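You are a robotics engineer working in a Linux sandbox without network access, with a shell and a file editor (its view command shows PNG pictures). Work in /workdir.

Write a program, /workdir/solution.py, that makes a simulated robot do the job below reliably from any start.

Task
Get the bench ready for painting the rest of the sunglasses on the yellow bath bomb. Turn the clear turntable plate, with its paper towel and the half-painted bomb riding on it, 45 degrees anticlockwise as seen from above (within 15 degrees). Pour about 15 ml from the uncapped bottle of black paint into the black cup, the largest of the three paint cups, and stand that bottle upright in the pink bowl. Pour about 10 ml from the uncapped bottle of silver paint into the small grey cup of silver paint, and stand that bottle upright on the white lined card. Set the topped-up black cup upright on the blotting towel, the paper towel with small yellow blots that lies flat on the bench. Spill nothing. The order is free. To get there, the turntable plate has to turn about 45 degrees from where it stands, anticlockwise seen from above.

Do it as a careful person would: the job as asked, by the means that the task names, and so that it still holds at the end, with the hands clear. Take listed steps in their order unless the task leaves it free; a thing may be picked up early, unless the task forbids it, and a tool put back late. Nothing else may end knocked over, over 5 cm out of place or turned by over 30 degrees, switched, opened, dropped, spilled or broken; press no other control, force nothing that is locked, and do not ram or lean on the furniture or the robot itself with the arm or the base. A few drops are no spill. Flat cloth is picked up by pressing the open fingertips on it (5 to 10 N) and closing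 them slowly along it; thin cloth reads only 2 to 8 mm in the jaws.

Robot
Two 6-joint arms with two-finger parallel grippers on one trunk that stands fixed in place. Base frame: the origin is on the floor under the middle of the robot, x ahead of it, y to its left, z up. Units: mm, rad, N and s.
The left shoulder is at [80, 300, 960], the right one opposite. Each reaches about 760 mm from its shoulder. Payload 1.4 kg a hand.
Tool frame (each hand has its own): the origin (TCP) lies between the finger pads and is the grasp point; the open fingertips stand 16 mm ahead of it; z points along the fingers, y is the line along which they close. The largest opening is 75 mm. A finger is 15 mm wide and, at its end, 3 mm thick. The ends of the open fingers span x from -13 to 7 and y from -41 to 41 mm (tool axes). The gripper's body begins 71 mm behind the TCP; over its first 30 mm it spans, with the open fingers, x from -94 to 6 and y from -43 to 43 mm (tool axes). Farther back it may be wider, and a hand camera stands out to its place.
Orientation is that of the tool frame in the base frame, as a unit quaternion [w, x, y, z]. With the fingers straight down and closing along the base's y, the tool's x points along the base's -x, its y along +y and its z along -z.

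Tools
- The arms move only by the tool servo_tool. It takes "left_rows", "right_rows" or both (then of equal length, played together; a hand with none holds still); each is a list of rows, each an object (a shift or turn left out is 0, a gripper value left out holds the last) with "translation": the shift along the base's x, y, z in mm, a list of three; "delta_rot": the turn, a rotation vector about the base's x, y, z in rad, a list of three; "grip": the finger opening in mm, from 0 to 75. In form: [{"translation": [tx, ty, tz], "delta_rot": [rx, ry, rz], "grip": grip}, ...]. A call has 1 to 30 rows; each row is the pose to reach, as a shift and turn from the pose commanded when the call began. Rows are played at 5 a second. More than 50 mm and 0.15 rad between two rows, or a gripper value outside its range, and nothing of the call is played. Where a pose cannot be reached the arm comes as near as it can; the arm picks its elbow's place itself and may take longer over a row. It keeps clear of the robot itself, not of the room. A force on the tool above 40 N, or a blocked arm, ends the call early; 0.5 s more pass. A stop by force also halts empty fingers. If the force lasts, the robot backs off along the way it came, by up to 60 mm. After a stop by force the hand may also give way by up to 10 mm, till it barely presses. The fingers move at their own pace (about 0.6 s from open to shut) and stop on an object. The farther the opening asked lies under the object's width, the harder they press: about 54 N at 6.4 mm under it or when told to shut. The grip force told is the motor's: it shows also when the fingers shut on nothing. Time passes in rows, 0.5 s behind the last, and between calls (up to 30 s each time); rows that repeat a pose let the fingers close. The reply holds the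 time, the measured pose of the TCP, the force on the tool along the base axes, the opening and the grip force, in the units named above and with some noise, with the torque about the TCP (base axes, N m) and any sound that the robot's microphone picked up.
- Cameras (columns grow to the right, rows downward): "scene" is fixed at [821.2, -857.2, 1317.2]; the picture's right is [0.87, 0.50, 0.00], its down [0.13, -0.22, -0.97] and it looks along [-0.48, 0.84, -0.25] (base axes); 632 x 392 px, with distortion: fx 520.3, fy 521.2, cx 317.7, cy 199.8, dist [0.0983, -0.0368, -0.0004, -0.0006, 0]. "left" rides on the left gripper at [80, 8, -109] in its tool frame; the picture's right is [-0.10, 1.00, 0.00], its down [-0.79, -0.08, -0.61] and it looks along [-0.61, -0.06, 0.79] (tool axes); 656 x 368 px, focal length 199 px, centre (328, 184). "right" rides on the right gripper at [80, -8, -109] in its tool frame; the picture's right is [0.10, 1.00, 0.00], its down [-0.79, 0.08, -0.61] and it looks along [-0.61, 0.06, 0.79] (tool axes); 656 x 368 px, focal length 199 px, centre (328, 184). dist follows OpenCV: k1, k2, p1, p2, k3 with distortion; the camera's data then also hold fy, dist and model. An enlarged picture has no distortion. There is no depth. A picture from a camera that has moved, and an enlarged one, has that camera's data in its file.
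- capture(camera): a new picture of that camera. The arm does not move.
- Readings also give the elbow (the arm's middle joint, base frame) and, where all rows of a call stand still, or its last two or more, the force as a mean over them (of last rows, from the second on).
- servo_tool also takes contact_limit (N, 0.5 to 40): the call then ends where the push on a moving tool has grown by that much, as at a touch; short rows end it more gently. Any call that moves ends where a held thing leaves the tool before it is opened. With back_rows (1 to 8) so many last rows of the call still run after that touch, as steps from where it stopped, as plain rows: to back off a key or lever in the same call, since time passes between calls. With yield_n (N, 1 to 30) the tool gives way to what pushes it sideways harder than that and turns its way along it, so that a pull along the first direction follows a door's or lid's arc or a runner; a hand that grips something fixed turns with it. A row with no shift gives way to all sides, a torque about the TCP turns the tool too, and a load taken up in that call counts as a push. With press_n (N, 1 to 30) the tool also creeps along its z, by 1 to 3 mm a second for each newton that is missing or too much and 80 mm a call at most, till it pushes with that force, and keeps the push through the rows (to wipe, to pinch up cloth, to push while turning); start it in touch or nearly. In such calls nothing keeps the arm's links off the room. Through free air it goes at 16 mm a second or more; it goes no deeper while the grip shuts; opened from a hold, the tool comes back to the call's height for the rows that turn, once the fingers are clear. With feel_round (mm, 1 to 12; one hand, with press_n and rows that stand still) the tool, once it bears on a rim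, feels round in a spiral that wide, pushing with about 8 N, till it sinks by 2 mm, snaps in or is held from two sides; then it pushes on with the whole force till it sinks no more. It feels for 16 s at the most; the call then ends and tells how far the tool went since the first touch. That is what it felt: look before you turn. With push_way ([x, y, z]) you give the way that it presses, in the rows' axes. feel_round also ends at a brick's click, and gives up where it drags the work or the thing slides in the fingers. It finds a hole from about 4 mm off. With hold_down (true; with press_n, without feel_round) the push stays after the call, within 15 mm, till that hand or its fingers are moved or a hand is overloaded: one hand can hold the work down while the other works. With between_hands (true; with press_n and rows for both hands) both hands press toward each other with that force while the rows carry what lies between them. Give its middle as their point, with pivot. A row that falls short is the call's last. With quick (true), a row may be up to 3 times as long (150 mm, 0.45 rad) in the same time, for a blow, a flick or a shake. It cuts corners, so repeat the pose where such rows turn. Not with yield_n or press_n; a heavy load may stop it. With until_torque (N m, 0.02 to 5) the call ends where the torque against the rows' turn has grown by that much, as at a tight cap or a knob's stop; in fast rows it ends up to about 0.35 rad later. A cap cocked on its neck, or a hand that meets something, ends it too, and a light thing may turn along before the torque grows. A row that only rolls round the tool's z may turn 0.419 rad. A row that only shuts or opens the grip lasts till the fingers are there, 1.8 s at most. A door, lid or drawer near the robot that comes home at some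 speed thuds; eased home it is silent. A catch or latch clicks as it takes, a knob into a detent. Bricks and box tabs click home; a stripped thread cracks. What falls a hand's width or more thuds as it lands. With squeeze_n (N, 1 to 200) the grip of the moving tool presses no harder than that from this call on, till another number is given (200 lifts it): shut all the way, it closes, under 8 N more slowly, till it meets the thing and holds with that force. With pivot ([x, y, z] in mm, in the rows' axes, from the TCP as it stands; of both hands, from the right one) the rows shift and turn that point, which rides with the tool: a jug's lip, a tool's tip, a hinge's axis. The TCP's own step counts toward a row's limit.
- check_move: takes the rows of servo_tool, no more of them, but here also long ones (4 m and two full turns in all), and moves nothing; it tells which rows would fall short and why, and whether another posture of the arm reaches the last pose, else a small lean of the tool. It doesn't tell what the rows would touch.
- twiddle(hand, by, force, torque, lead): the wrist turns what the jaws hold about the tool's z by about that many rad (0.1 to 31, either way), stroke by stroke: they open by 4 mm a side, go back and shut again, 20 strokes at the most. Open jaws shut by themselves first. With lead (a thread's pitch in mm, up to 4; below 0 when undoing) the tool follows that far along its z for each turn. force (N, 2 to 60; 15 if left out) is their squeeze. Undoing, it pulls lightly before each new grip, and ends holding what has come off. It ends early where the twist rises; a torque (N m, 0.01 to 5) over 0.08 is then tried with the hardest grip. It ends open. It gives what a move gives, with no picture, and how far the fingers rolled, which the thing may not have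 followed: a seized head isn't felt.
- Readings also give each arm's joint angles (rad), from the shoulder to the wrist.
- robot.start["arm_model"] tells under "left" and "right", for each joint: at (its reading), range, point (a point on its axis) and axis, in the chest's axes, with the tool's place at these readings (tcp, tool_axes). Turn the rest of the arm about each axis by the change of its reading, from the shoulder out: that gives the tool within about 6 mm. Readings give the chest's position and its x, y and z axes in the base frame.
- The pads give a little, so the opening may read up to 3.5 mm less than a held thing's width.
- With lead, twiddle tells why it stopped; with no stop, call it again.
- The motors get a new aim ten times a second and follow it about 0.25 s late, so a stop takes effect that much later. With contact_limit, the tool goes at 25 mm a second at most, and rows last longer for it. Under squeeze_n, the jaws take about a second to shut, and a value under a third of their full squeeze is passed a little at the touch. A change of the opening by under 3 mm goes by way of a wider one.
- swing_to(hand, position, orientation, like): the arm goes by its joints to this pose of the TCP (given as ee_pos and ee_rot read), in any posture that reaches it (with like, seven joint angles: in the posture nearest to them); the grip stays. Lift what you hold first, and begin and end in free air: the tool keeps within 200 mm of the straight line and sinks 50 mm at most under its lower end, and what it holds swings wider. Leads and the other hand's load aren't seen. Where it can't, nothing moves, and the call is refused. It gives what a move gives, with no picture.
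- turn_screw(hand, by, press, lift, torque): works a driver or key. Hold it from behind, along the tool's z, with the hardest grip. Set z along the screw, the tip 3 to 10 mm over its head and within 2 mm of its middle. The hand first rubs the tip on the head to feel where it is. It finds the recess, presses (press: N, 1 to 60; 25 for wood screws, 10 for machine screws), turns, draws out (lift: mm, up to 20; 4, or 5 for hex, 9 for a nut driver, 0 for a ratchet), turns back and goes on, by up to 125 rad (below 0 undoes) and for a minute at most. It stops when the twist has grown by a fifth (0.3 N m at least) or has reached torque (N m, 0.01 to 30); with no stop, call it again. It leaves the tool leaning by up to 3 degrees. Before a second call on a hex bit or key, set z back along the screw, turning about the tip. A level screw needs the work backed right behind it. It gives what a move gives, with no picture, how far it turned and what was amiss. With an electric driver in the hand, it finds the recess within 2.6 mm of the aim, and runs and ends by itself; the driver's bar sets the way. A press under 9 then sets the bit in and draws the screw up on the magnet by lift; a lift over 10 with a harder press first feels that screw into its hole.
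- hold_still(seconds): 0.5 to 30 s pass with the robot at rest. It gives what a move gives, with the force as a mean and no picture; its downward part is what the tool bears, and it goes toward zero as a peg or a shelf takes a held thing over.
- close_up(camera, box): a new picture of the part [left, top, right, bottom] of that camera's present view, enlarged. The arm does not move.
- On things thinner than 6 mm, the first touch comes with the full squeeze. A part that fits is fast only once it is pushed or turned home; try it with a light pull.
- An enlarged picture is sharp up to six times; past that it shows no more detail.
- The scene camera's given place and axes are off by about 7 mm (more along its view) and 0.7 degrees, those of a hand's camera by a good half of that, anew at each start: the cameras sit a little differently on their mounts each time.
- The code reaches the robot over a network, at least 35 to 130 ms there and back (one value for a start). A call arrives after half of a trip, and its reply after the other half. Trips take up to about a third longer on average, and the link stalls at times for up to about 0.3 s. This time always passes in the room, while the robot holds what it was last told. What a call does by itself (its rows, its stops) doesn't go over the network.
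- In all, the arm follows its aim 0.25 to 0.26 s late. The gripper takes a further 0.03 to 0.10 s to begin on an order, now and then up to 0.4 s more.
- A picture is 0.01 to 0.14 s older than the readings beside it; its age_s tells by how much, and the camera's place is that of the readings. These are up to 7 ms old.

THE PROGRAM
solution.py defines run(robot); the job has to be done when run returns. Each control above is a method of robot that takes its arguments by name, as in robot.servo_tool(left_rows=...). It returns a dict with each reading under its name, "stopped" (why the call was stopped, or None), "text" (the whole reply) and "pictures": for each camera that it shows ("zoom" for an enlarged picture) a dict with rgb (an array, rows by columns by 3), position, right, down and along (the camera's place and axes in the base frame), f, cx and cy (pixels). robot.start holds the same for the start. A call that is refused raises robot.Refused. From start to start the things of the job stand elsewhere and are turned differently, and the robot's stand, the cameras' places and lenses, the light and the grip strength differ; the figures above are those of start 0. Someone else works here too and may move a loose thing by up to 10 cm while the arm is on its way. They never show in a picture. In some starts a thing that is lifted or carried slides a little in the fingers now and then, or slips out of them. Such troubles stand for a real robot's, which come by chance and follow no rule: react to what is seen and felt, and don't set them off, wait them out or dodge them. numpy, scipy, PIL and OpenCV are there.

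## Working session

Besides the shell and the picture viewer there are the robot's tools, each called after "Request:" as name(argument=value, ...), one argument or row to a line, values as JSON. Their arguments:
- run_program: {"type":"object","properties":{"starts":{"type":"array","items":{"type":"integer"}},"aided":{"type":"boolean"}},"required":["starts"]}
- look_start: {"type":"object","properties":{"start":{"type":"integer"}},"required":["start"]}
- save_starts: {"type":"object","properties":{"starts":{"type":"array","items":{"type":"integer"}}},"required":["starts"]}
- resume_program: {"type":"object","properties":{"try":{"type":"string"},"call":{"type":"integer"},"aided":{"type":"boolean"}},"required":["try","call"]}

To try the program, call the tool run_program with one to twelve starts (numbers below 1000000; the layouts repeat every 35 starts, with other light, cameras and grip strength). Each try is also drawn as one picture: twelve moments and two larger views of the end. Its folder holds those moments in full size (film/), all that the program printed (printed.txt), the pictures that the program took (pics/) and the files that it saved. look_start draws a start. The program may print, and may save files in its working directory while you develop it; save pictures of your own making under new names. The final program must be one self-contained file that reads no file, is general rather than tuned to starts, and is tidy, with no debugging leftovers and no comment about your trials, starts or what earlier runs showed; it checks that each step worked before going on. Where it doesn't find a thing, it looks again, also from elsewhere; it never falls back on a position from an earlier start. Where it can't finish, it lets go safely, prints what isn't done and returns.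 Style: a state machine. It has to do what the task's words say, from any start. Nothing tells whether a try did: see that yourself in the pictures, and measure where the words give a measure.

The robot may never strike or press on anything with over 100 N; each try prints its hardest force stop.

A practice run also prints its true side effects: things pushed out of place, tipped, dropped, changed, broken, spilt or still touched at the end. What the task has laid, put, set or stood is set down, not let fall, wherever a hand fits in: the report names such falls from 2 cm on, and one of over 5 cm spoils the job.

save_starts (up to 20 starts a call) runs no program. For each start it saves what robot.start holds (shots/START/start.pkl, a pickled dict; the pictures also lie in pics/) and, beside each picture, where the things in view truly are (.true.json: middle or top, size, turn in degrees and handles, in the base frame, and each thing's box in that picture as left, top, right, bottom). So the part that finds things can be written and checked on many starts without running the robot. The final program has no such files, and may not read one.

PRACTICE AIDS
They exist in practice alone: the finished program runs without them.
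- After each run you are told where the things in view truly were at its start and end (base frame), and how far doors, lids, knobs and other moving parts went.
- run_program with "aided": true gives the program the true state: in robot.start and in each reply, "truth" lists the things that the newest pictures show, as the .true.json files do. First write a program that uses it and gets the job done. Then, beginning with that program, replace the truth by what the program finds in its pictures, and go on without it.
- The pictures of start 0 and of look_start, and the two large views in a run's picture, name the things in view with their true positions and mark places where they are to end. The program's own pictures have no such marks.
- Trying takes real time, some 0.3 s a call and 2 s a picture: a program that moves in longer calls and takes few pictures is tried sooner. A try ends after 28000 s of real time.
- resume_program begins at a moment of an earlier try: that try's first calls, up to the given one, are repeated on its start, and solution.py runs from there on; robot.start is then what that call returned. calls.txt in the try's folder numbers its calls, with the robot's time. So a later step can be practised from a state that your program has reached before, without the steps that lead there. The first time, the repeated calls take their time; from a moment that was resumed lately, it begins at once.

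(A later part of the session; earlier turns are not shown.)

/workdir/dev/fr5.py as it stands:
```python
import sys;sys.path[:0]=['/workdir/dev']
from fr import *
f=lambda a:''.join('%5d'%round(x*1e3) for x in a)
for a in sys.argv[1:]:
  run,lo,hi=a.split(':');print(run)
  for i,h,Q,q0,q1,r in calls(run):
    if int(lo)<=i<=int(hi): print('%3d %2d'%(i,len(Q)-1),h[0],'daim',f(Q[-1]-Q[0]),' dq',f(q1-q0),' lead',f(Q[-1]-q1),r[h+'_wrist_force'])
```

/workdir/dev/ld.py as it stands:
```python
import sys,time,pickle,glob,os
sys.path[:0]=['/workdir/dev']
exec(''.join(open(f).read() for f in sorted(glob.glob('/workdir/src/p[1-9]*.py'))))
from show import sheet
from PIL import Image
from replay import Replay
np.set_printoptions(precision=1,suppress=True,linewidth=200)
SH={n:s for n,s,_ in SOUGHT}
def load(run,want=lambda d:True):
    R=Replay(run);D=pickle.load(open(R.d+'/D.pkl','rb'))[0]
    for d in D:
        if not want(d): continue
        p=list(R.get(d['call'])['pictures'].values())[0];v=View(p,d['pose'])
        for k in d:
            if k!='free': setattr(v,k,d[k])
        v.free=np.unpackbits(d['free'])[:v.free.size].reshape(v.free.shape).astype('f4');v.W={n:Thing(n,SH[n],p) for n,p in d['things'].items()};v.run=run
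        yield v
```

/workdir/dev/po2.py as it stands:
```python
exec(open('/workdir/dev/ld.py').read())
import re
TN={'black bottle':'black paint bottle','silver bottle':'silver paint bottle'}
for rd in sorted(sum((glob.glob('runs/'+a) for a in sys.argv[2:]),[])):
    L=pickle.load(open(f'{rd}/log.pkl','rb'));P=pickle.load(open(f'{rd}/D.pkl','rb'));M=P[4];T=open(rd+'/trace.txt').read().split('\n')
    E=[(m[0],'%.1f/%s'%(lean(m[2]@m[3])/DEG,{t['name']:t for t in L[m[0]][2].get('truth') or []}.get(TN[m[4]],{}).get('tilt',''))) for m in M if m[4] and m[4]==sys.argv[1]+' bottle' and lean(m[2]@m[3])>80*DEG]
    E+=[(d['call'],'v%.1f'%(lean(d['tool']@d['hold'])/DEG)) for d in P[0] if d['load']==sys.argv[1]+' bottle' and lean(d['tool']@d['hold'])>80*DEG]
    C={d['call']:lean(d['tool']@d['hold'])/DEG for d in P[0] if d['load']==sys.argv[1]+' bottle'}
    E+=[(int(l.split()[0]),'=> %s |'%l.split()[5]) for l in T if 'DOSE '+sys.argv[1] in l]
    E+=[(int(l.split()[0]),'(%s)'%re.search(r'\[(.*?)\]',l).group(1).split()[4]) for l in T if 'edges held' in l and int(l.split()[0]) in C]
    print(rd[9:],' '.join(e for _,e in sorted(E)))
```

View /workdir/v/a.png

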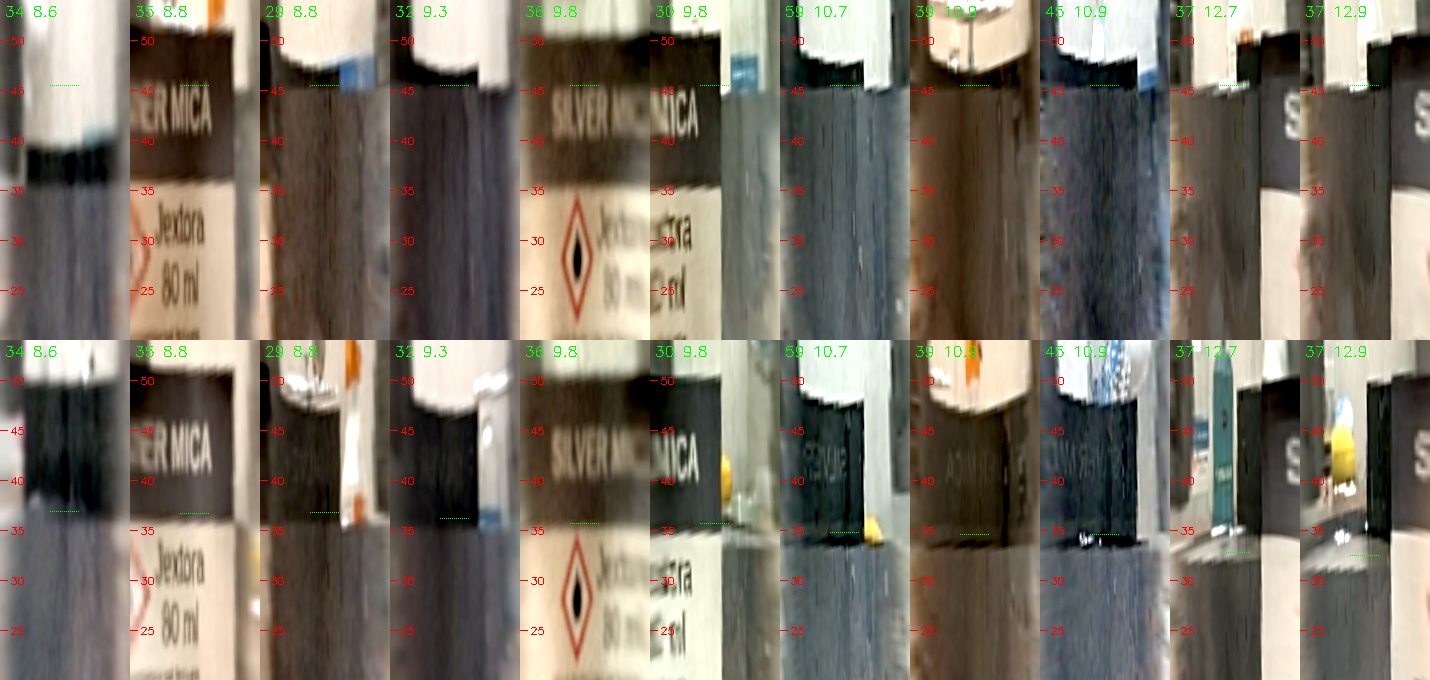

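```bash
cd /workdir; OMP_NUM_THREADS=1 python3 dev/po2.py silver '010*' '011*' '009*' 2>&1| grep " v8" | cut -c1-220 | head; OMP_NUM_THREADS=1 python3 dev/po2.py silver '015*' | cut -c1-220; python3 dev/fr5.py 015_start37:113:143
```

```text
start32 (0.) => 0.00 | => 0.00 | (0.3) 80.9/81 82.9/83 85.0/85 => 8.00 | (0.2) 81.9/82 83.6/84 85.7/86 => 9.30 | (0.4) (0.3)
start34 (-0.9) => 0.00 | => 0.00 | (0.) 81.6/82 82.9/83 85.2/85 => 8.59 | (-1.) (0.)
start35 (-0.2) => 0.00 | => 0.00 | (-0.1) 81.3/81 83.1/83 84.9/85 => 7.02 | (-0.4) 80.0/80 81.9/82 83.6/84 85.6/86 => 8.78 | (0.5) (0.3)
start36 (-0.4) => 0.00 | (-0.1) 80.7/81 83.1/83 85.2/85 => 9.80 | (-0.4) (-0.3)
start37 (0.4) => 0.00 | => 0.00 | (0.5) 80.4/80 82.7/83 85.1/85 => 4.82 | (-0.) 80.1/80 82.1/82 84.2/84 86.5/86 => 12.95 | (0.3) (0.5)
start38 (0.5) => 0.00 | (-2.5) => 0.00 | (-1.6) 80.7/79 82.5/81 85.4/84 => 4.41 | (-3.5) => 4.56 | (-0.5) 81.8/80 83.4/82 85.6/84 => 5.31 | (-4.2) => 5.47 | (-1.6) (-0.3) (0.4) => 5.01 | (0.7) 81.8/82 83.6/83 85.5/85 => 
start39 (0.) => 0.00 | => 0.00 | (-0.5) 81.3/81 83.0/83 85.2/85 => 6.50 | (-0.5) 80.1/80 82.2/82 84.2/84 86.1/86 => 10.88 | (-0.2) (-0.3)
start41 (0.) => 0.00 | (-8.9) (-0.) (-0.1) (0.1) => 0.00 | (0.2) 80.9/81 83.1/83 84.7/85 => 5.95 | (0.2) 81.9/82 83.5/84 85.6/86 => 10.13 | (0.1) (0.2)
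start45 (0.4) => 0.00 | (0.3) => 0.00 | (0.4) 81.1/81 83.2/83 85.0/85 => 6.08 | (0.6) 80.0/80 82.0/82 84.0/84 85.8/86 => 10.94 | (0.2) (0.)
start59 (0.2) => 0.00 | => 0.00 | (0.3) 80.9/81 83.1/83 84.8/85 => 5.91 | (0.1) 80.1/80 82.0/82 83.9/84 85.6/85 => 8.27 | (0.1) 80.1/80 82.1/82 83.7/84 86.3/86 => 10.74 | (0.3) (0.3)
015_start37
113 17 r daim   229 -123 -172  141 -818  -34  dq   218 -105 -172  139 -791  -26  lead     7  -13    2   -4   -7   -4 [-0.7, -1.5, -2.0]
114 13 r daim  -185 -479  430 -137 -162  704  dq  -175 -480  431 -136 -159  693  lead    -3  -12    1   -5  -10    7 [2.9, 3.2, 2.6]
117 13 r daim   182  491 -438  136  151 -698  dq   175  505 -454  148  138 -688  lead     4  -26   17  -18    3   -4 [4.6, 4.5, 0.9]
120 14 r daim  -177   60  205 -167  632   17  dq  -171   24  216 -176  623    9  lead    -3   10    5   -8   12    5 [0.1, 1.2, 1.6]
124  5 r daim    -8   15  -19    9   31   -2  dq    -7   16   -3    2   28    0  lead    -4    9  -11   -1   15    3 [-5.9, -2.5, -1.4]
125  5 r daim   -10   10    3   -4   39    2  dq   -11    9  -11    2   39    0  lead    -3    9    3   -7   15    5 [-0.2, 0.5, 0.5]
126  5 r daim    -8    9    2    5   37    3  dq    -7   12    9   -2   34    5  lead    -4    7   -3    0   18    3 [-0.8, 0.1, -0.1]
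127  5 r daim   -10    7  -17   15   38    2  dq    -8    9  -19   17   35    0  lead    -6    5   -1   -3   21    5 [-5.2, -2.6, -1.0]
128  5 r daim   -10    8   -3    5   38    4  dq   -11    1    0    0   39    2  lead    -5   12   -4    2   20    6 [-0.4, -0.3, 0.7]
129  5 r daim    -8   14   -8   10   35    5  dq    -9   14   -2    9   36    0  lead    -4   12  -10    3   19   11 [-5.2, -2.4, -1.9]
131 18 r daim   234 -125 -175  139 -840  -30  dq   224 -104 -178  141 -815  -16  lead     6   -9   -5    2   -6   -3 [-0.9, -0.6, -1.7]
132 13 r daim  -185 -482  435 -141 -160  701  dq  -175 -475  425 -131 -160  691  lead    -5  -15    6   -9   -6    7 [2.2, 2.5, 2.3]
135 12 r daim  -484 -465  334   69  154  277  dq  -488 -466  331   56  145  281  lead    -1  -14    9    4    3    3 [1.8, 2.1, 1.8]
138 19 r daim   135  353  111 -691  773  787  dq   132  333  128 -680  761  780  lead     2    6   -8   -7   14   10 [-1.7, -1.5, -0.8]
143  8 r daim     6   36  199 -228   14   -1  dq     5   35  185 -222   21    5  lead     3    8    6  -12    8    4 [-0.4, 0.0, 1.9]
```

```bash
cd /workdir; ls; cat build.sh; wc -l src/*.py
```

```text
build.sh
dev
pics
runs
shots
solution.py
src
src_old
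start0
v
#!/bin/bash
# ./build.sh [extra dev files...]  -> solution.py ; no args = final build
cd /workdir; cat src/p[1-9]*.py "$@" > solution.py; python3 -m py_compile solution.py && wc -l solution.py; rm -rf __pycache__
  218 src/p1_geometry.py
  228 src/p2_views.py
  337 src/p3_find.py
  246 src/p4_plan.py
  229 src/p5_arm.py
  204 src/p6_eyes.py
  340 src/p7_job.py
 1802 total
```

```bash
cd /workdir; cat src/p1*.py src/p2*.py
```

```text
"""Gets the bench ready for painting: two pours, two bottles and a cup put away, one plate turned.

The mottled bench top is mapped first. Every later picture is placed on that map, which tells
where its camera, and so the hand, truly is. A state machine then works through the job.
"""
import enum
import functools
import itertools
from dataclasses import dataclass, field

import cv2
import numpy as np
from scipy import ndimage
from scipy.optimize import least_squares
from scipy.spatial.transform import Rotation

BENCH = 900.0
OPEN = 75.0
HANDS = {"left": 1.0, "right": -1.0}
DEG = np.pi / 180
UP = np.array([0.0, 0.0, 1.0])


class Trouble(Exception):
    """A step could not be carried out."""


class Moved(Trouble):
    """Something no longer stands where the plan took it to be."""


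class NoRoom(Trouble):
    """No way was found that is within reach and clear of everything."""


# ---------------------------------------------------------------- poses

def turn(axis, angle):
    """Poses (4 x 4) that turn about the x, y or z axis."""
    angle = np.asarray(angle, float)
    i, j = {"x": (1, 2), "y": (2, 0), "z": (0, 1)}[axis]
    out = np.tile(np.eye(4), angle.shape + (1, 1))
    out[..., i, i] = out[..., j, j] = np.cos(angle)
    out[..., j, i] = np.sin(angle)
    out[..., i, j] = -np.sin(angle)
    return out


def shift(x, y, z):
    """Poses (4 x 4) that shift."""
    way = np.stack(np.broadcast_arrays(x, y, z), -1)
    out = np.tile(np.eye(4), way.shape[:-1] + (1, 1))
    out[..., :3, 3] = way
    return out


def carry(pose, points):
    """Points of a pose's own frame, in the outer frame."""
    return np.asarray(points) @ np.swapaxes(pose[..., :3, :3], -1, -2) + pose[..., None, :3, 3]


def nudge(pose, step):
    """The pose after a shift and a turn about its own origin, both in the outer axes."""
    out = pose.copy()
    out[:3, :3] = Rotation.from_rotvec(step[3:]).as_matrix() @ pose[:3, :3]
    out[:3, 3] += step[:3]
    return out


def step_between(a, b):
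    """The nudge that takes pose a to pose b."""
    spin = Rotation.from_matrix(b[..., :3, :3] @ np.swapaxes(a[..., :3, :3], -1, -2))
    return np.concatenate([b[..., :3, 3] - a[..., :3, 3], spin.as_rotvec()], -1)


def straight(*poses, spacing=6.0):
    """Closely spaced poses along straight lines through the given ones."""
    out = [poses[0]]
    for a, b in zip(poses, poses[1:]):
        step = step_between(a, b)
        count = int(max(norm(step[:3]), 150 * norm(step[3:])) / spacing) + 1
        out += [nudge(a, step * (k + 1) / count) for k in range(count)]
    return np.array(out)


def norm(vectors):
    return np.linalg.norm(vectors, axis=-1)


def lean(pose):
    """The angle between a pose's z axis and the vertical."""
    return np.arccos(np.clip(pose[..., 2, 2], -1, 1))


def yaw(pose):
    return np.arctan2(pose[1, 0], pose[0, 0])


def levelled(poses, most=0.0):
    """The poses turned the shortest way, about their origins, till they lean by no more than the most."""
    axis = np.cross(poses[..., :3, 2], UP)
    spin = Rotation.from_rotvec(axis * (np.maximum(lean(poses) - most, 0) / (norm(axis) + 1e-12))[..., None])
    out = poses.copy()
    out[..., :3, :3] = spin.as_matrix() @ poses[..., :3, :3]
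    return out


def wrapped(angle, period=2 * np.pi):
    return (angle + period / 2) % period - period / 2


def circle(radius, z=0.0, count=32):
    angle = np.arange(count) * 2 * np.pi / count
    return np.stack([radius * np.cos(angle), radius * np.sin(angle), np.full(count, z)], -1)


def combinations(*axes):
    """One flat array for each axis, together running through all their combinations."""
    return [a.ravel() for a in np.meshgrid(*axes, indexing="ij")]


# ---------------------------------------------------------------- the arm's build

UPPER_ARM, FOREARM, WRIST_LINK = 264.0, (245.0, 60.0), 74.0
FINGERS_DOWN = np.diag([-1.0, 1.0, -1.0, 1.0])
WRIST_TO_TCP = np.array([44.0, 0.0, 166.3])
JOINT_LOW = np.array([-1.6, -1.0, -1.12, -3.1, -1.536, -2.059])
JOINT_HIGH = np.array([1.6, 2.059, 1.48, -0.035, 1.536, 2.059])


def joints_of(hand, reply):
    """Six joint angles, zero with the forearm level and the fingers down, alike for both arms."""
    q, side = reply[hand + "_joint angles"], HANDS[hand]
    return np.array([-side * q[0], q[1], q[3] - np.pi / 2, q[4] - np.pi / 2,
                     side * (q[5] - np.pi / 2), side * q[6]])


def links(base, q):
    """The poses of upper arm, forearm, wrist and tool, for an arm that stands on the pose base."""
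    q = np.moveaxis(np.asarray(q, float), -1, 0)
    upper = base @ turn("z", q[0]) @ shift(20, 0, 0) @ turn("y", q[1])
    fore = upper @ shift(0, 0, UPPER_ARM) @ turn("y", q[2])
    wrist = fore @ shift(FOREARM[0], 0, FOREARM[1]) @ turn("y", q[3]) @ shift(0, 0, -WRIST_LINK)
    tool = wrist @ turn("x", q[4]) @ turn("z", q[5]) @ (FINGERS_DOWN @ shift(*WRIST_TO_TCP))
    return upper, fore, wrist, tool


def tool_pose(base, q):
    return links(base, q)[3]


def solve_joints(base, pose):
    """Joint angles for tool poses. Out of reach, the elbow comes out beyond its limit."""
    pose = np.linalg.inv(base) @ pose
    wrist = pose[..., :3, 3] - pose[..., :3, :3] @ WRIST_TO_TCP
    heading = np.arctan2(wrist[..., 1], wrist[..., 0])
    m = turn("z", -heading) @ pose @ FINGERS_DOWN
    pitch = np.arctan2(m[..., 0, 2], m[..., 2, 2])
    out = norm(wrist[..., :2]) - 20 + WRIST_LINK * np.sin(pitch)
    up = wrist[..., 2] + WRIST_LINK * np.cos(pitch)
    span = np.hypot(out, up)
    cosine = (UPPER_ARM ** 2 + span ** 2 - np.hypot(*FOREARM) ** 2) / (2 * UPPER_ARM * span)
    shoulder = np.arctan2(out, up) - np.arccos(np.clip(cosine, -1, 1))
    fore = np.arctan2(out - UPPER_ARM * np.sin(shoulder),
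                      up - UPPER_ARM * np.cos(shoulder)) - np.arctan2(*FOREARM)
    return np.stack([heading, shoulder, fore - shoulder, pitch - fore,
                     -np.arcsin(np.clip(m[..., 1, 2], -1, 1)),
                     np.arctan2(m[..., 1, 0], m[..., 1, 1])], -1)


def joint_room(q):
    """How far the joints are from their nearest limit."""
    return np.minimum(q - JOINT_LOW, JOINT_HIGH - q).min(-1)


def joint_line(*postures, spacing=0.025):
    """Closely spaced postures along straight lines through the given ones."""
    out = [np.array(postures[:1], float)]
    for a, b in zip(postures, postures[1:]):
        count = int(np.abs(np.subtract(b, a) * [1, 1, 1, 0.6, 0.5, 0.4]).max() / spacing) + 2
        out.append(np.linspace(a, b, count)[1:])
    return np.concatenate(out)


# Bodies are sets of balls, each a row of x, y, z and radius.
FINGER = np.array([(x, thick / 2, z, thick / 2)
                   for z, back, front, thick in [(14, -4, 5, 4), (7, -11, 5, 5), (0, -19, 5, 6),
                                                 (-9, -27, 4, 8), (-19, -34, 2, 12),
                                                 (-31, -42, 0, 16), (-44, -55, -2, 22),
                                                 (-58, -83, -3, 26)]
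                   for x in np.linspace(back, front, int((front - back) / max(9, thick)) + 2)])
PALM = np.array([(x, y, -73, 14) for x in (-83, -57, -31, -5) for y in (-32, -11, 11, 32)], float)
PALM_FACE = np.array([(x, y, -61.3) for x in (-94, 6) for y in (-43, 43)])
BARREL = np.array([(-44, 0, z, 31) for z in (-100, -125, -150, -175)] + [(-83, 0, -97, 16)], float)
ARM_LINKS = [np.array([(0, 0, z, 45) for z in range(66, 265, 66)], float),
             np.array([(x, 0, 58, 40) for x in range(0, 246, 49)], float),
             np.array([(45, 0, 0, 34), (70, 0, 0, 36), (60, 0, 25, 32)], float)]


def carry_balls(pose, balls):
    centres = carry(pose, balls[:, :3])
    return np.concatenate([centres, np.broadcast_to(balls[:, 3:], centres.shape[:-1] + (1,))], -1)


def finger_balls(opening):
    return [(FINGER + [0, opening / 2, 0, 0]) * [1, side, 1, 1] for side in (1, -1)]


def arm_parts(base, q, opening, mount):
    """The arm as a list of convex parts. The last two are the camera's stalk and the camera."""
    camera = mount[:3, 3] - 13 * mount[:3, 2]
    stalk = np.c_[np.linspace([-10, 0, camera[2]], camera, 6)[:-1], np.full(5, 8.0)]
    *arm, tool = links(base, q)
    gripper = finger_balls(opening) + [PALM, BARREL, stalk, np.r_[camera, 19.0][None]]
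    return ([carry_balls(pose, part) for pose, part in zip(arm, ARM_LINKS)]
            + [carry_balls(tool, part) for part in gripper])


# ---------------------------------------------------------------- pictures and the bench map

def blur(image, sigma):
    return cv2.GaussianBlur(image, (0, 0), sigma)


def camera_pose(picture):
    pose = shift(*picture["position"])
    axes = np.array([picture["right"], picture["down"], picture["along"]]).T
    pose[:3, :3] = Rotation.from_matrix(axes).as_matrix()
    return pose


class Grid:
    """Level points in rows (along x) and columns (along y)."""

    def __init__(self, low, high, cell):
        self.low, self.cell = np.array(low, float), cell
        x, y = np.meshgrid(*(np.arange(a, b, cell) for a, b in zip(low, high)), indexing="ij")
        self.xy = np.stack([x, y], -1)
        self.shape = x.shape

    @classmethod
    def around(cls, centre, reach, cell):
        return cls(centre[:2] - reach, centre[:2] + reach, cell)


BENCH_GRID = Grid((290, -850), (980, 750), 1.5)


class View:
    """A picture without distortion, and the pose of the camera that took it."""

    def __init__(self, picture, pose=None):
        self.rgb, self.f = picture["rgb"], picture["f"]
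        self.centre = np.array([picture["cx"], picture["cy"]]) - 0.5
        self.lens = np.array([[self.f, 0, self.centre[0]], [0, self.f, self.centre[1]], [0, 0, 1]])
        self.free = np.ones(self.rgb.shape[:2], np.float32)
        if "dist" in picture:
            lens = self.lens.copy()
            lens[1, 1] = picture["fy"]
            self.rgb, self.free = (cv2.undistort(a, lens, np.array(picture["dist"], float), None, self.lens)
                                   for a in (self.rgb, self.free))
        self.size = np.array(self.free.shape[::-1])
        self.pose = camera_pose(picture) if pose is None else pose
        self.expected = self.pose
        red, green, blue = np.moveaxis(np.log(self.rgb.astype(np.float32) + 6), -1, 0)
        self.tones = np.dstack([(red + green + blue) / 3, red - green, green - blue])
        self.bench_tone = np.zeros(3, np.float32)
        self.located = False

    @property
    def eye(self):
        return self.pose[:3, 3]

    def project(self, points):
        local = (points - self.eye) @ self.pose[:3, :3]
        depth = local[..., 2:]
        return np.where(depth > 5, local[..., :2] / np.maximum(depth, 5) * self.f + self.centre, -1e4)

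    def rays(self, pixels):
        """Directions in the camera's own axes."""
        return np.concatenate([(pixels - self.centre) / self.f, np.ones(pixels.shape[:-1] + (1,))], -1)

    def at_pixels(self, image, pixels):
        pixels = pixels.astype(np.float32)
        flat = cv2.remap(image, pixels.reshape(-1, pixels.shape[-2], 2), None, cv2.INTER_LINEAR)
        return flat.reshape(pixels.shape[:-1] + image.shape[2:])

    def at_points(self, image, points):
        return self.at_pixels(image, self.project(points))

    def from_above(self, image, grid, z):
        """The image as it would lie on the level plane at height z."""
        plane = np.array([[0, grid.cell, grid.low[0] - self.eye[0]],
                          [grid.cell, 0, grid.low[1] - self.eye[1]], [0, 0, z - self.eye[2]]])
        warp = self.lens @ self.pose[:3, :3].T @ plane
        out = cv2.warpPerspective(image, warp, grid.shape[::-1], flags=cv2.INTER_LINEAR | cv2.WARP_INVERSE_MAP)
        rows, columns = np.ogrid[:grid.shape[0], :grid.shape[1]]
        out[warp[2, 0] * columns < 5 - warp[2, 2] - warp[2, 1] * rows] = 0
        return out

    def outline(self, points):
        """The convex outline, in pixels, of those of the points that lie ahead."""
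        pixels = self.project(points)
        pixels = pixels[pixels[:, 0] != -1e4].astype(np.float32)
        return cv2.convexHull(pixels)[:, 0] if len(pixels) > 2 else pixels

    def cover(self, mask, points, value=0):
        outline = self.outline(points)
        if len(outline) > 2:
            cv2.fillConvexPoly(mask, np.round(outline).astype(np.int32), value)

    def hide(self, balls):
        """Marks what lies behind a convex set of balls as not seen."""
        ways = np.array([w for w in itertools.product((-1, 0, 1), repeat=3) if any(w)], float)
        skin = balls[:, None, :3] + (balls[:, None, 3:] + 1) * ways / norm(ways)[:, None]
        self.cover(self.free, skin.reshape(-1, 3))

    def texture(self):
        """The bench top's mottle from above, and where it shows. Also learns the bench's colour."""
        tones = self.from_above(self.tones, BENCH_GRID, BENCH)
        seen = self.from_above(self.free, BENCH_GRID, BENCH) > 0.99
        seen &= norm(BENCH_GRID.xy - self.eye[:2]) < 4.5 * (self.eye[2] - BENCH)
        if seen.sum() < 1000:
            return np.zeros((2,) + BENCH_GRID.shape, np.float32)
        smooth = blur(tones, 1.0)
        sample = smooth[seen][::5]
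        self.bench_tone = np.median(sample[sample[:, 0] > np.percentile(sample[:, 0], 75) - 0.4], 0)
        off = smooth - self.bench_tone
        bench = seen & (np.abs(off[..., 0] + 0.05) < 0.5) & (np.abs(off[..., 1:]).max(-1) < 0.075)
        bench = cv2.erode(bench.astype(np.float32), np.ones((7, 7)))
        grey = tones[..., 0] * bench
        fine, coarse = (blur(grey, s) / (blur(bench, s) + 1e-6) for s in (0.9, 3.5))
        mottle = (fine - coarse) * bench
        return mottle / (np.sqrt(blur(mottle ** 2, 8) / (blur(bench, 8) + 1e-6)) + 1e-3), bench

    def bare(self):
        """Which pixels have the colour of the bare bench."""
        off = blur(self.tones, 0.7) - self.bench_tone
        bare = (off[..., 0] > -0.6) & (off[..., 0] < 0.45) & (np.abs(off[..., 1:]).max(-1) < 0.07)
        return bare.astype(np.float32)

    def rays_to(self, spots):
        """Directions, in the camera's own axes, to spots (x, y) of the bench."""
        return (np.c_[spots, np.full(len(spots), BENCH)] - self.eye) @ self.pose[:3, :3]

    def landing(self, rays):
        """Where rays meet the bench, and how these spots move with a nudge of the camera."""
        ways = rays @ self.pose[:3, :3].T
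        ways = ways * (BENCH - self.eye[2]) / ways[:, 2:]
        slide = np.concatenate([np.tile(np.eye(2), (len(ways), 1, 1)), -ways[:, :2, None] / ways[:, 2:, None]], -1)
        return (self.eye + ways)[:, :2], np.concatenate([slide, np.cross(ways[:, None], slide)], -1)


def match_textures(first, second, reach, count, half=18):
    """Pairs of bench spots that look alike in two textures, at most reach cells apart."""
    (a, a_shown), (b, b_shown) = first, second
    width = 2 * half + 1
    share = cv2.blur(a_shown, (width, width))
    usable = (share > 0.6) & (cv2.blur(b_shown, (width, width)) > 0.5)
    stride = max(10, int(np.sqrt(usable.sum() / count)))
    b = np.pad(b, reach)
    pairs = []
    for i, j in np.argwhere(usable[half:-half:stride, half:-half:stride]) * stride:
        score = cv2.matchTemplate(b[i:i + width + 2 * reach, j:j + width + 2 * reach],
                                  a[i:i + width, j:j + width], cv2.TM_CCORR)
        m, n = np.unravel_index(score.argmax(), score.shape)
        if score[m, n] > 0.28 * width ** 2 * share[i + half, j + half] and 0 < min(m, n) <= max(m, n) < 2 * reach:
            peak = np.array([m + vertex(*score[m - 1:m + 2, n]), n + vertex(*score[m, n - 1:n + 2])])
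            spot = BENCH_GRID.xy[i + half, j + half]
            pairs.append([spot, spot + (peak - reach) * BENCH_GRID.cell])
    return np.array(pairs).reshape(-1, 2, 2)


def vertex(before, at, after):
    """Where the parabola through three evenly spaced values peaks, from the middle one."""
    return (before - after) / (2 * min(before + after - 2 * at, -1e-9))


POSE_PRIOR = np.repeat([1 / 10.0, 1 / (3 * DEG)], 3) ** 2


def adjust_together(views, ties):
    """Moves the cameras till tied rays meet on the bench. Returns each view's count of good ties."""
    size = 6 * len(views)
    heights = np.tile([0, 0, 1.0, 0, 0, 0], len(views))
    for scale in (20, 10, 5, 3, 2, 1.5, 1, 1, 0.7, 0.7):
        weights = np.tile(POSE_PRIOR, len(views))
        matrix = np.diag(weights) + 100 * np.outer(heights, heights)
        slope = weights * np.concatenate([step_between(v.expected, v.pose) for v in views])
        good = np.zeros(len(views))
        for i, j, rays_i, rays_j in ties:
            (a, move_a), (b, move_b) = views[i].landing(rays_i), views[j].landing(rays_j)
            weight = 1 / (scale + norm(a - b) ** 2 / scale) ** 2
            move = np.concatenate([move_a, -move_b], -1)
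            index = np.r_[6 * i:6 * i + 6, 6 * j:6 * j + 6]
            matrix[np.ix_(index, index)] += np.einsum("n,nka,nkb->ab", weight, move, move)
            slope[index] += np.einsum("n,nka,nk->a", weight, move, a - b)
            good[[i, j]] += (norm(a - b) < 1.2).sum()
        for view, step in zip(views, np.linalg.solve(matrix, -slope).reshape(-1, 6)):
            view.pose = nudge(view.pose, step)
    return good


def register(views):
    """Brings a set of views into agreement about the bench top."""
    for reach in (44, 10, 4):
        textures = [view.texture() for view in views]
        ties = []
        for i, j in itertools.combinations(range(len(views)), 2):
            pairs = match_textures(textures[i], textures[j], reach, 45)
            if len(pairs) >= 4:
                ties.append((i, j, views[i].rays_to(pairs[:, 0]), views[j].rays_to(pairs[:, 1])))
        for view, good in zip(views, adjust_together(views, ties)):
            view.located = good >= 30


class BenchMap:
    """The mottle of the bench top, by which later pictures are placed."""

    def __init__(self, views):
        mottle, count = (sum(part) for part in zip(*(view.texture() for view in views)))
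        self.texture = mottle / np.maximum(count, 1) ** 0.85, np.minimum(count, 1)

    def locate(self, view):
        """Corrects the view's pose, if it shows enough of the bench."""
        for reach in (16, 4):
            pairs = match_textures(view.texture(), self.texture, reach, 130)
            if len(pairs) < 15:
                view.pose = view.expected
                return
            rays = view.rays_to(pairs[:, 0])
            for scale in (8, 4, 2, 1, 0.6, 0.6):
                spots, move = view.landing(rays)
                miss = spots - pairs[:, 1]
                weight = 1 / (scale + norm(miss) ** 2 / scale) ** 2
                matrix = np.diag(10 * POSE_PRIOR) + np.einsum("n,nka,nkb->ab", weight, move, move)
                slope = (10 * POSE_PRIOR * step_between(view.expected, view.pose)
                         + np.einsum("n,nka,nk->a", weight, move, miss))
                view.pose = nudge(view.pose, np.linalg.solve(matrix, -slope))
        change = step_between(view.expected, view.pose)
        view.located = ((norm(miss) < 1).sum() >= max(15, 0.4 * len(miss))
                        and norm(change[:3]) < 15 and norm(change[3:]) < 4 * DEG)
        if not view.located:
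            view.pose = view.expected
```

```bash
cd /workdir; cat src/p3*.py
```

```text
# ---------------------------------------------------------------- finding things

# Weights on a view's tones (brightness, red over green, green over blue): 1 is a clear contrast.
GREY, WHITE, BRIGHT = (-1.5, -2.2, -2.2), (2.2, -3.0, -3.0), (6.0, 0.0, 0.0)
PAINT, PINK, YELLOW = (-2.5, -2.5, -2.5), (0.0, 8.0, -8.0), (0.0, 0.0, 3.0)


@dataclass(eq=False)
class Mark:
    """Points at one height with a tone: an outline if they have normals, else a patch."""
    points: np.ndarray
    tone: tuple
    normals: np.ndarray = None
    gap: float = 3.0
    weight: float = 1.0


def round_mark(radius, z, tone, gap=3.0, weight=1.0, facing=1):
    return Mark(circle(radius, z, 24), tone, circle(facing, 0, 24), gap, weight)


def oblong_mark(length, width, z, centre=(0, 0)):
    corners = np.array([(1, 1), (-1, 1), (-1, -1), (1, -1), (1, 1)]) * (length / 2, width / 2) + centre
    points = np.concatenate([np.linspace(a, b, 15)[1::2] for a, b in zip(corners, corners[1:])])
    normals = np.repeat([(0, 1, 0), (-1, 0, 0), (0, -1, 0), (1, 0, 0)], 7, 0)
    return Mark(np.c_[points, np.full(len(points), z)], WHITE, normals.astype(float), 6.0)


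@dataclass(eq=False)
class Shape:
    """What a kind of thing looks like. The first mark is the outline by which it is measured.
    The body is points where it is not see-through; a share of these may still pass for bare bench.
    The wall is its radius at several heights, the arcs the level edges that show from the side."""
    marks: list = ()
    body: np.ndarray = None
    cell: float = 0.0
    wall: tuple = ()
    hollow: bool = False
    sides: tuple = ()
    floor: float = 0.0
    arcs: tuple = ()
    most_bare: float = 0.15

    @property
    def radius(self):
        return min(self.sides) / 2 if self.sides else max(r for r, _ in self.wall)

    @property
    def height(self):
        return self.wall[-1][1]

    def skin(self):
        if self.sides:
            return self.marks[0].points + 3 * self.marks[0].normals
        return np.concatenate([circle(r + 2, z, 16) for r, z in self.wall])

    def balls(self):
        radii, heights = np.transpose(self.wall)
        centres = np.concatenate([circle(np.interp(z, heights, radii) - 2, z, 10)
                                  for z in np.linspace(2, self.height - 2, int(self.height / 16) + 1)])
        return np.c_[centres, np.full(len(centres), 2.5)]

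    def distances(self):
        """A table of distances to the wall, by height and by distance from the axis."""
        outline = [(0, self.wall[0][1]), *self.wall] + ([] if self.hollow else [(0, self.height)])
        outline = [np.round(outline).astype(np.int32)]
        free = cv2.polylines(np.ones((200, 220), np.uint8), outline, False, 0)
        return ndimage.distance_transform_edt(free if self.hollow else cv2.fillPoly(free, outline, 0))


def cup_shape(foot, rim, height):
    return Shape([round_mark(rim, height - 1, GREY), round_mark(foot, 1, GREY, weight=0.5),
                  Mark(circle(0.75 * rim, height - 1, 12), GREY, weight=0.5)],
                 body=np.r_[circle(rim - 8, height - 6, 16), circle(foot - 4, 6, 16)], cell=2.0,
                 wall=((foot, 0), (rim - 2, height - 2), (rim, height)), arcs=((foot, 0, False), (rim, height, False)))


def sheet_shape(length, width, thickness):
    return Shape([oblong_mark(length, width, thickness / 2), Mark(circle(width / 3, 1, 8), WHITE, weight=0.5)],
                 body=oblong_mark(length - 24, width - 24, 1).points, cell=4.0,
                 sides=(length, width), floor=thickness, most_bare=0.22)


BOTTLE = Shape([round_mark(13.4, 88, BRIGHT, 1.8), round_mark(10, 88, BRIGHT, 1.8, facing=-1),
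                round_mark(18, 3, PAINT, weight=0.7), Mark(circle(10, 8, 8), PAINT, weight=0.7)],
               body=np.r_[circle(12, 8, 12), circle(12, 20, 12)], cell=1.5,
               wall=((18.5, 0), (19.1, 72), (10.5, 87), (13.4, 87.3), (13.4, 89.3), (10.3, 89.5), (10.3, 103)),
               arcs=((18.7, 0.3, False), (13.4, 89.3, False), (13.4, 87.3, True),
                     (10.3, 87.3, False), (10.3, 87.3, True)), most_bare=0.6)
BLACK_CUP, SILVER_CUP = cup_shape(22, 35.2, 36), cup_shape(18.5, 29.2, 27)
CARD, BLOTTER = sheet_shape(127, 76, 2.0), sheet_shape(230, 152, 1.0)
BOWL = Shape([round_mark(58, 49, PINK, 4.0), Mark(circle(40, 49, 12), PINK)], body=circle(47, 40), cell=3.0,
             wall=((22, 4), (38, 12), (49, 25), (55, 38), (58, 51)), hollow=True, floor=7.0)
LID = Shape([round_mark(13.5, 14, WHITE), Mark(circle(8, 14, 8), WHITE)], body=circle(5, 8, 12), cell=2.5,
            wall=((14, 0), (14, 16)), most_bare=0.5)
# The turntable shows by its towel and the bomb. Its origin is the pivot; the towel overhangs at the near end.
TURNTABLE = Shape([oblong_mark(175, 138, 18, (-10, 2.8)), Mark(circle(22, 32, 8), YELLOW, weight=0.5),
                   Mark(circle(34, 33, 24) + [-4, 4, 0], YELLOW, circle(1, 0, 24), 5.0, 0.5)],
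                  body=circle(50, 18), cell=4.0, wall=((120, 0), (120, 21), (45, 22), (45, 55)),
                  sides=(152, 152), most_bare=0.5)


@dataclass(eq=False)
class Thing:
    """False alarms tell, by camera, how bare the thing's place has looked though the thing stood there."""
    name: str
    shape: Shape
    pose: np.ndarray
    lost: bool = False
    false_alarms: dict = field(default_factory=dict)

    @property
    def place(self):
        return self.pose[:3, 3]


def toned(view, tone):
    return (view.tones - view.bench_tone) @ np.array(tone, np.float32)


def likeness(shape, views, grid, foot=BENCH):
    """How well the shape fits the views at each grid point (0 to 1), and at which turn."""
    pad = int(max(norm(m.points[:, :2]).max() + m.gap for m in shape.marks) / grid.cell) + 2
    rows, columns = grid.shape
    wide = Grid(grid.low - pad * grid.cell, grid.xy[-1, -1] + (pad + 1) * grid.cell, grid.cell)
    yaws = np.arange(-45, 135, 5) * DEG if shape.sides else np.zeros(1)
    total = np.zeros((len(yaws), rows, columns), np.float32)

    def window(image, point):
        i, j = np.round(point[:2] / grid.cell).astype(int) + pad
        return image[i:i + rows, j:j + columns]

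    for mark in shape.marks:
        z = foot + mark.points[0, 2]
        layers = [(v.from_above(toned(v, mark.tone), wide, z), v.from_above(v.free, wide, z) > 0.99) for v in views]
        if shape.sides:
            count = sum(seen for _, seen in layers).astype(np.float32)
            layers = [(sum(np.clip(tone, -0.3, 2) * seen for tone, seen in layers) / np.maximum(count, 1), count > 0)]
        for score, angle in zip(total, yaws):
            fit, shown = np.zeros((2, rows, columns), np.float32)
            gaps = 0 if mark.normals is None else mark.gap * mark.normals
            inner, outer = (carry(turn("z", angle), mark.points + side * gaps) for side in (-1, 1))
            for (tone, seen), (a, b) in itertools.product(layers, zip(inner, outer)):
                both = window(seen, a) & window(seen, b)
                contrast = window(tone, a) - (0 if mark.normals is None else window(tone, b))
                fit += np.clip(contrast, -0.5, 1) * both
                shown += both
            score += mark.weight * fit / (shown + len(inner) * (0.1 + 0.03 * len(layers)))
    return total.max(0) / sum(m.weight for m in shape.marks), yaws[total.argmax(0)]


def search(shape, views, low, high, taken=(), foot=BENCH):
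    """The likeliest pose of the shape in a part of the bench, clear of the taken things, and its likeness."""
    grid = Grid(low, high, shape.cell)
    score, yaws = likeness(shape, views, grid, foot)
    for other in taken:
        score[norm(grid.xy - other.place[:2]) < 0.7 * (other.shape.radius + shape.radius)] = 0
    best = np.unravel_index(score.argmax(), score.shape)
    return shift(*grid.xy[best], foot) @ turn("z", yaws[best]), score[best]


def edge_offsets(view, image, points, normals, reach):
    """For each point, how far along its normal the image falls most, by how much, and if all that shows."""
    along = np.linspace(-reach - 1.5, reach + 1.5, 61)
    lines = points[:, None] + along[:, None] * normals[:, None]
    profile = view.at_points(image, lines)
    fall = -ndimage.gaussian_filter1d(profile, 2.0, axis=1, order=1)
    span = int(1.5 / (along[1] - along[0]))
    at = span + fall[:, span:-span].argmax(1)
    rows = np.arange(len(at))
    return along[at], profile[rows, at - span] - profile[rows, at + span], view.at_points(view.free, lines).min(1) > 0.99


def refine(shape, views, pose):
    """Fits the shape's outline closely. Returns the pose, and the share of the shown outline that agrees."""
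    mark = shape.marks[0]
    images = [toned(view, mark.tone) for view in views]
    for reach, scale in ((mark.gap + 1.5, 1.5), (2.5, 0.5)):
        points, normals = carry(pose, mark.points), mark.normals @ pose[:3, :3].T
        moves = np.c_[normals[:, :2], np.cross(points - pose[:3, 3], normals)[:, 2] / 100]
        offsets, weights, shown = [], [], 0
        for view, image in zip(views, images):
            offset, contrast, seen = edge_offsets(view, image, points, normals, reach)
            across = norm(np.cross(points - view.eye, normals)) / norm(points - view.eye) ** 2
            sharp = np.minimum(view.f * across, 2.5)
            seen &= sharp > 0.3
            offsets.append(offset)
            weights.append(seen * (contrast > 0.25) * sharp)
            shown += seen.sum()
        offsets, weights, moves = np.ravel(offsets), np.ravel(weights), np.tile(moves, (len(views), 1))
        step = np.zeros(3)
        for _ in range(8):
            trust = weights / (1 + ((offsets - moves @ step) / scale) ** 2)
            step = np.linalg.solve(moves.T * trust @ moves + 0.05 * np.eye(3), moves.T @ (trust * offsets))
        pose = nudge(pose, np.r_[step[:2], 0, 0, 0, step[2] / 100])
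    agree = ((weights > 0) & (np.abs(offsets - moves @ step) < 0.35 * mark.gap + 0.2)).sum()
    return pose, agree / max(shown, 0.6 * len(points))


def side_edges(shape, eye):
    """Points and normals of the edges that a round thing shows to an eye beside it, in its own frame."""
    radii, heights = np.transpose(shape.wall)
    z = np.linspace(3, shape.height - 3, 22)
    r = np.interp(z, heights, radii)
    flare = np.clip(np.gradient(r, z), -1, 1)
    rows = [(side * np.arccos(r / norm(eye[:2])), r, z, 1, -flare) for side in (1, -1)]
    rows += [(np.linspace(-1.2, 1.2, 13) + behind * np.pi, radius, height, 0, 1) for radius, height, behind in shape.arcs]
    angle, r, z, out, up = np.concatenate([np.broadcast_arrays(*row) for row in rows], 1)
    angle = angle + np.arctan2(eye[1], eye[0])
    normals = np.c_[out * np.cos(angle), out * np.sin(angle), up]
    return np.c_[r * np.cos(angle), r * np.sin(angle), z], normals / norm(normals)[:, None]


def low_edges(shape, eye):
    """The same, without the edges that the fingers lie against."""
    points, normals = side_edges(shape, eye)
    clear = np.abs(points[:, 1]) < 0.8 * shape.radius
    return points[clear], normals[clear]


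def ring_edges(_, eye):
    """The same for the ring round a bottle's neck, which looks alike however the paint lies.
    Through the glass, its far side seems a little higher."""
    middle = carry(shift(0, 0, 88.3) @ turn("y", -2 * DEG), np.tile(circle(12.1), (2, 1)))
    normals = np.cross(np.cross(UP, middle), middle - eye) * np.repeat([1, -1], len(middle) // 2)[:, None]
    normals /= norm(normals)[:, None]
    return middle + norm(normals * (1.6, 1.6, 1.15))[:, None] * normals, normals


# How far a thing may be off in its own frame: along x, y and z, and in degrees about x and y.
STANDING, HELD = np.array([7, 7, 1.5, 0.3, 0.3]), np.array([5, 0.5, 10, 0.5, 5])


def fit_edges(edges, view, pose, spread):
    """Fits the edges of a round thing to a view from beside it. Returns its pose, and the fit (0 to 1)."""
    seen = view.at_points(view.free, carry(pose, edges[0])[None])[0] > 0.99
    if seen.mean() < 0.3:
        return pose, 0.0
    points, normals = (values[seen] for values in edges)
    tones = np.dstack([blur(view.tones * np.float32([1, 2, 2]), 0.7), view.free])
    chance = np.random.default_rng(0)
    waist = points[:, 2].mean()
    finest = np.clip(np.ptp(points[:, 2]) / 50, 0.42, 0.8)

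    def moved(steps):
        x, y, z, roll, pitch = steps.T
        return pose @ shift(x, y, z + waist) @ turn("y", pitch * DEG) @ turn("x", roll * DEG) @ shift(0, 0, -waist)

    best = np.zeros((1, 5))
    for scale, gap, kept in ((1, 2.6, 60), (0.4, 2, 30), (0.25, 1.5, 30), (0.15, 1.2, 20), (0.08, 1, 10), (0.05, 1, 10)):
        steps = best[chance.integers(len(best), size=2500)]
        steps = np.r_[best, steps + chance.normal(size=steps.shape) * np.maximum(scale * spread, 0.1)]
        inner, outer = (view.at_points(tones, carry(moved(steps), points + side * gap * finest * normals))
                        for side in (-1, 1))
        contrast = norm(inner - outer) * (inner[..., 3] * outer[..., 3] > 0.99)
        fit = np.tanh(contrast / 0.3).mean(1) - 0.05 * np.tanh(steps[:, [0, 4]] ** 2 / 60).sum(1)
        best = steps[np.argsort(-fit)[:kept]]
    return moved(np.median(best, 0)), fit.max()


def bare_share(thing, view):
    """How much of the thing's place looks like the bare bench around it."""
    ring = carry(thing.pose, circle(norm(thing.shape.skin()[:, :2]).max() + 12, 0, 48))[None]
    body = carry(thing.pose, thing.shape.body)[None]
    tones = blur(view.tones, 0.7)
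    around = view.at_points(tones, ring)[view.at_points(view.bare() * view.free, ring) > 0.99]
    shown = view.at_points(tones, body)[view.at_points(view.free, body) > 0.99]
    bench = np.median(around, 0) if len(around) > 3 else view.bench_tone
    return (np.abs(shown - bench) < [0.18, 0.04, 0.04]).all(-1).sum() / (len(shown) + 5)


def inner_radius(cup, z):
    (foot, _), (top, height) = cup.shape.wall[:2]
    return foot - 0.9 + (top - foot) * z / height


def millilitres(cup, level):
    """What a cup holds up to a level."""
    low, high = inner_radius(cup, 0), inner_radius(cup, level)
    return np.pi * level * (low ** 2 + low * high + high ** 2) / 3000


def in_sight(cup, points, eye):
    """Which points on a cup's inner wall face the eye, and show through the cup's mouth."""
    points, ways = points - cup.place, eye - points
    at_rim = points + ways * (cup.shape.height - points[..., 2:]) / ways[..., 2:]
    facing = -(points * ways)[..., :2].sum(-1) / (norm(points[..., :2]) * norm(ways[..., :2]))
    return (facing > 0.3) & (norm(at_rim[..., :2]) < cup.shape.radius - 5)


def paint_level(cup, view):
    """The height of the paint on the cup's far wall, if it shows: the first change of colour from the rim down."""
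    heights = np.arange(cup.shape.height - 2.5, 4, -0.1)
    points = cup.place + np.array([circle(inner_radius(cup, z), z, 144) for z in heights])
    tones = view.at_points(blur(view.tones * np.float32([1, 2, 2]), 1.0), points)
    seen = in_sight(cup, points, view.eye) & (view.at_points(view.free, points) > 0.99)
    change = np.array([norm(np.median(step[both], 0)) if both.sum() > 12 else 0.0
                       for step, both in zip(tones[8:] - tones[:-8], seen[8:] & seen[:-8])])
    first = np.argmax(change > 0.05)
    if first == 0:
        return None
    return heights[8 + np.argmax(change > 0.5 * change[:first + 6].max())]


def paint_darkness(bottle, views):
    """How much darker than the bench the surface of the paint in a bottle looks."""
    points = carry(bottle.pose, circle(8, 42, 8))[None]
    return -np.median(np.concatenate([(v.at_points(v.tones, points)[..., 0] - v.bench_tone[0])
                                      [v.at_points(v.free, points) > 0.99] for v in views]))


CLUTTER_GRID = Grid((200, -900), (930, 900), 6.0)
CLUTTER_LEVELS = BENCH + np.arange(0, 216, 6.0)


def find_clutter(views, things):
    """Cells above the bench that other objects may fill: no view sees through them to bare bench."""
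    shape = CLUTTER_GRID.shape + CLUTTER_LEVELS.shape
    empty, filled = np.zeros((2,) + shape)
    for view in views:
        bare = view.free * view.bare()
        other = view.free - bare
        for thing in things:
            view.cover(other, carry(thing.pose, thing.shape.skin()))
            if thing.shape in (CARD, BLOTTER):
                view.cover(bare, carry(thing.pose, thing.shape.skin()), 1)
        for k, z in enumerate(CLUTTER_LEVELS):
            empty[..., k] += view.from_above(bare, CLUTTER_GRID, z)
            filled[..., k] += view.from_above(other, CLUTTER_GRID, z)
    cells = np.logical_and.accumulate((filled > 1.5) & (empty < 0.5 + 0.12 * filled), -1)
    front = np.argmax((empty[..., 0] > 2 * filled[..., 0] + 1).mean(1) > 0.6)
    cells[:front + 3] = False
    return cells
```

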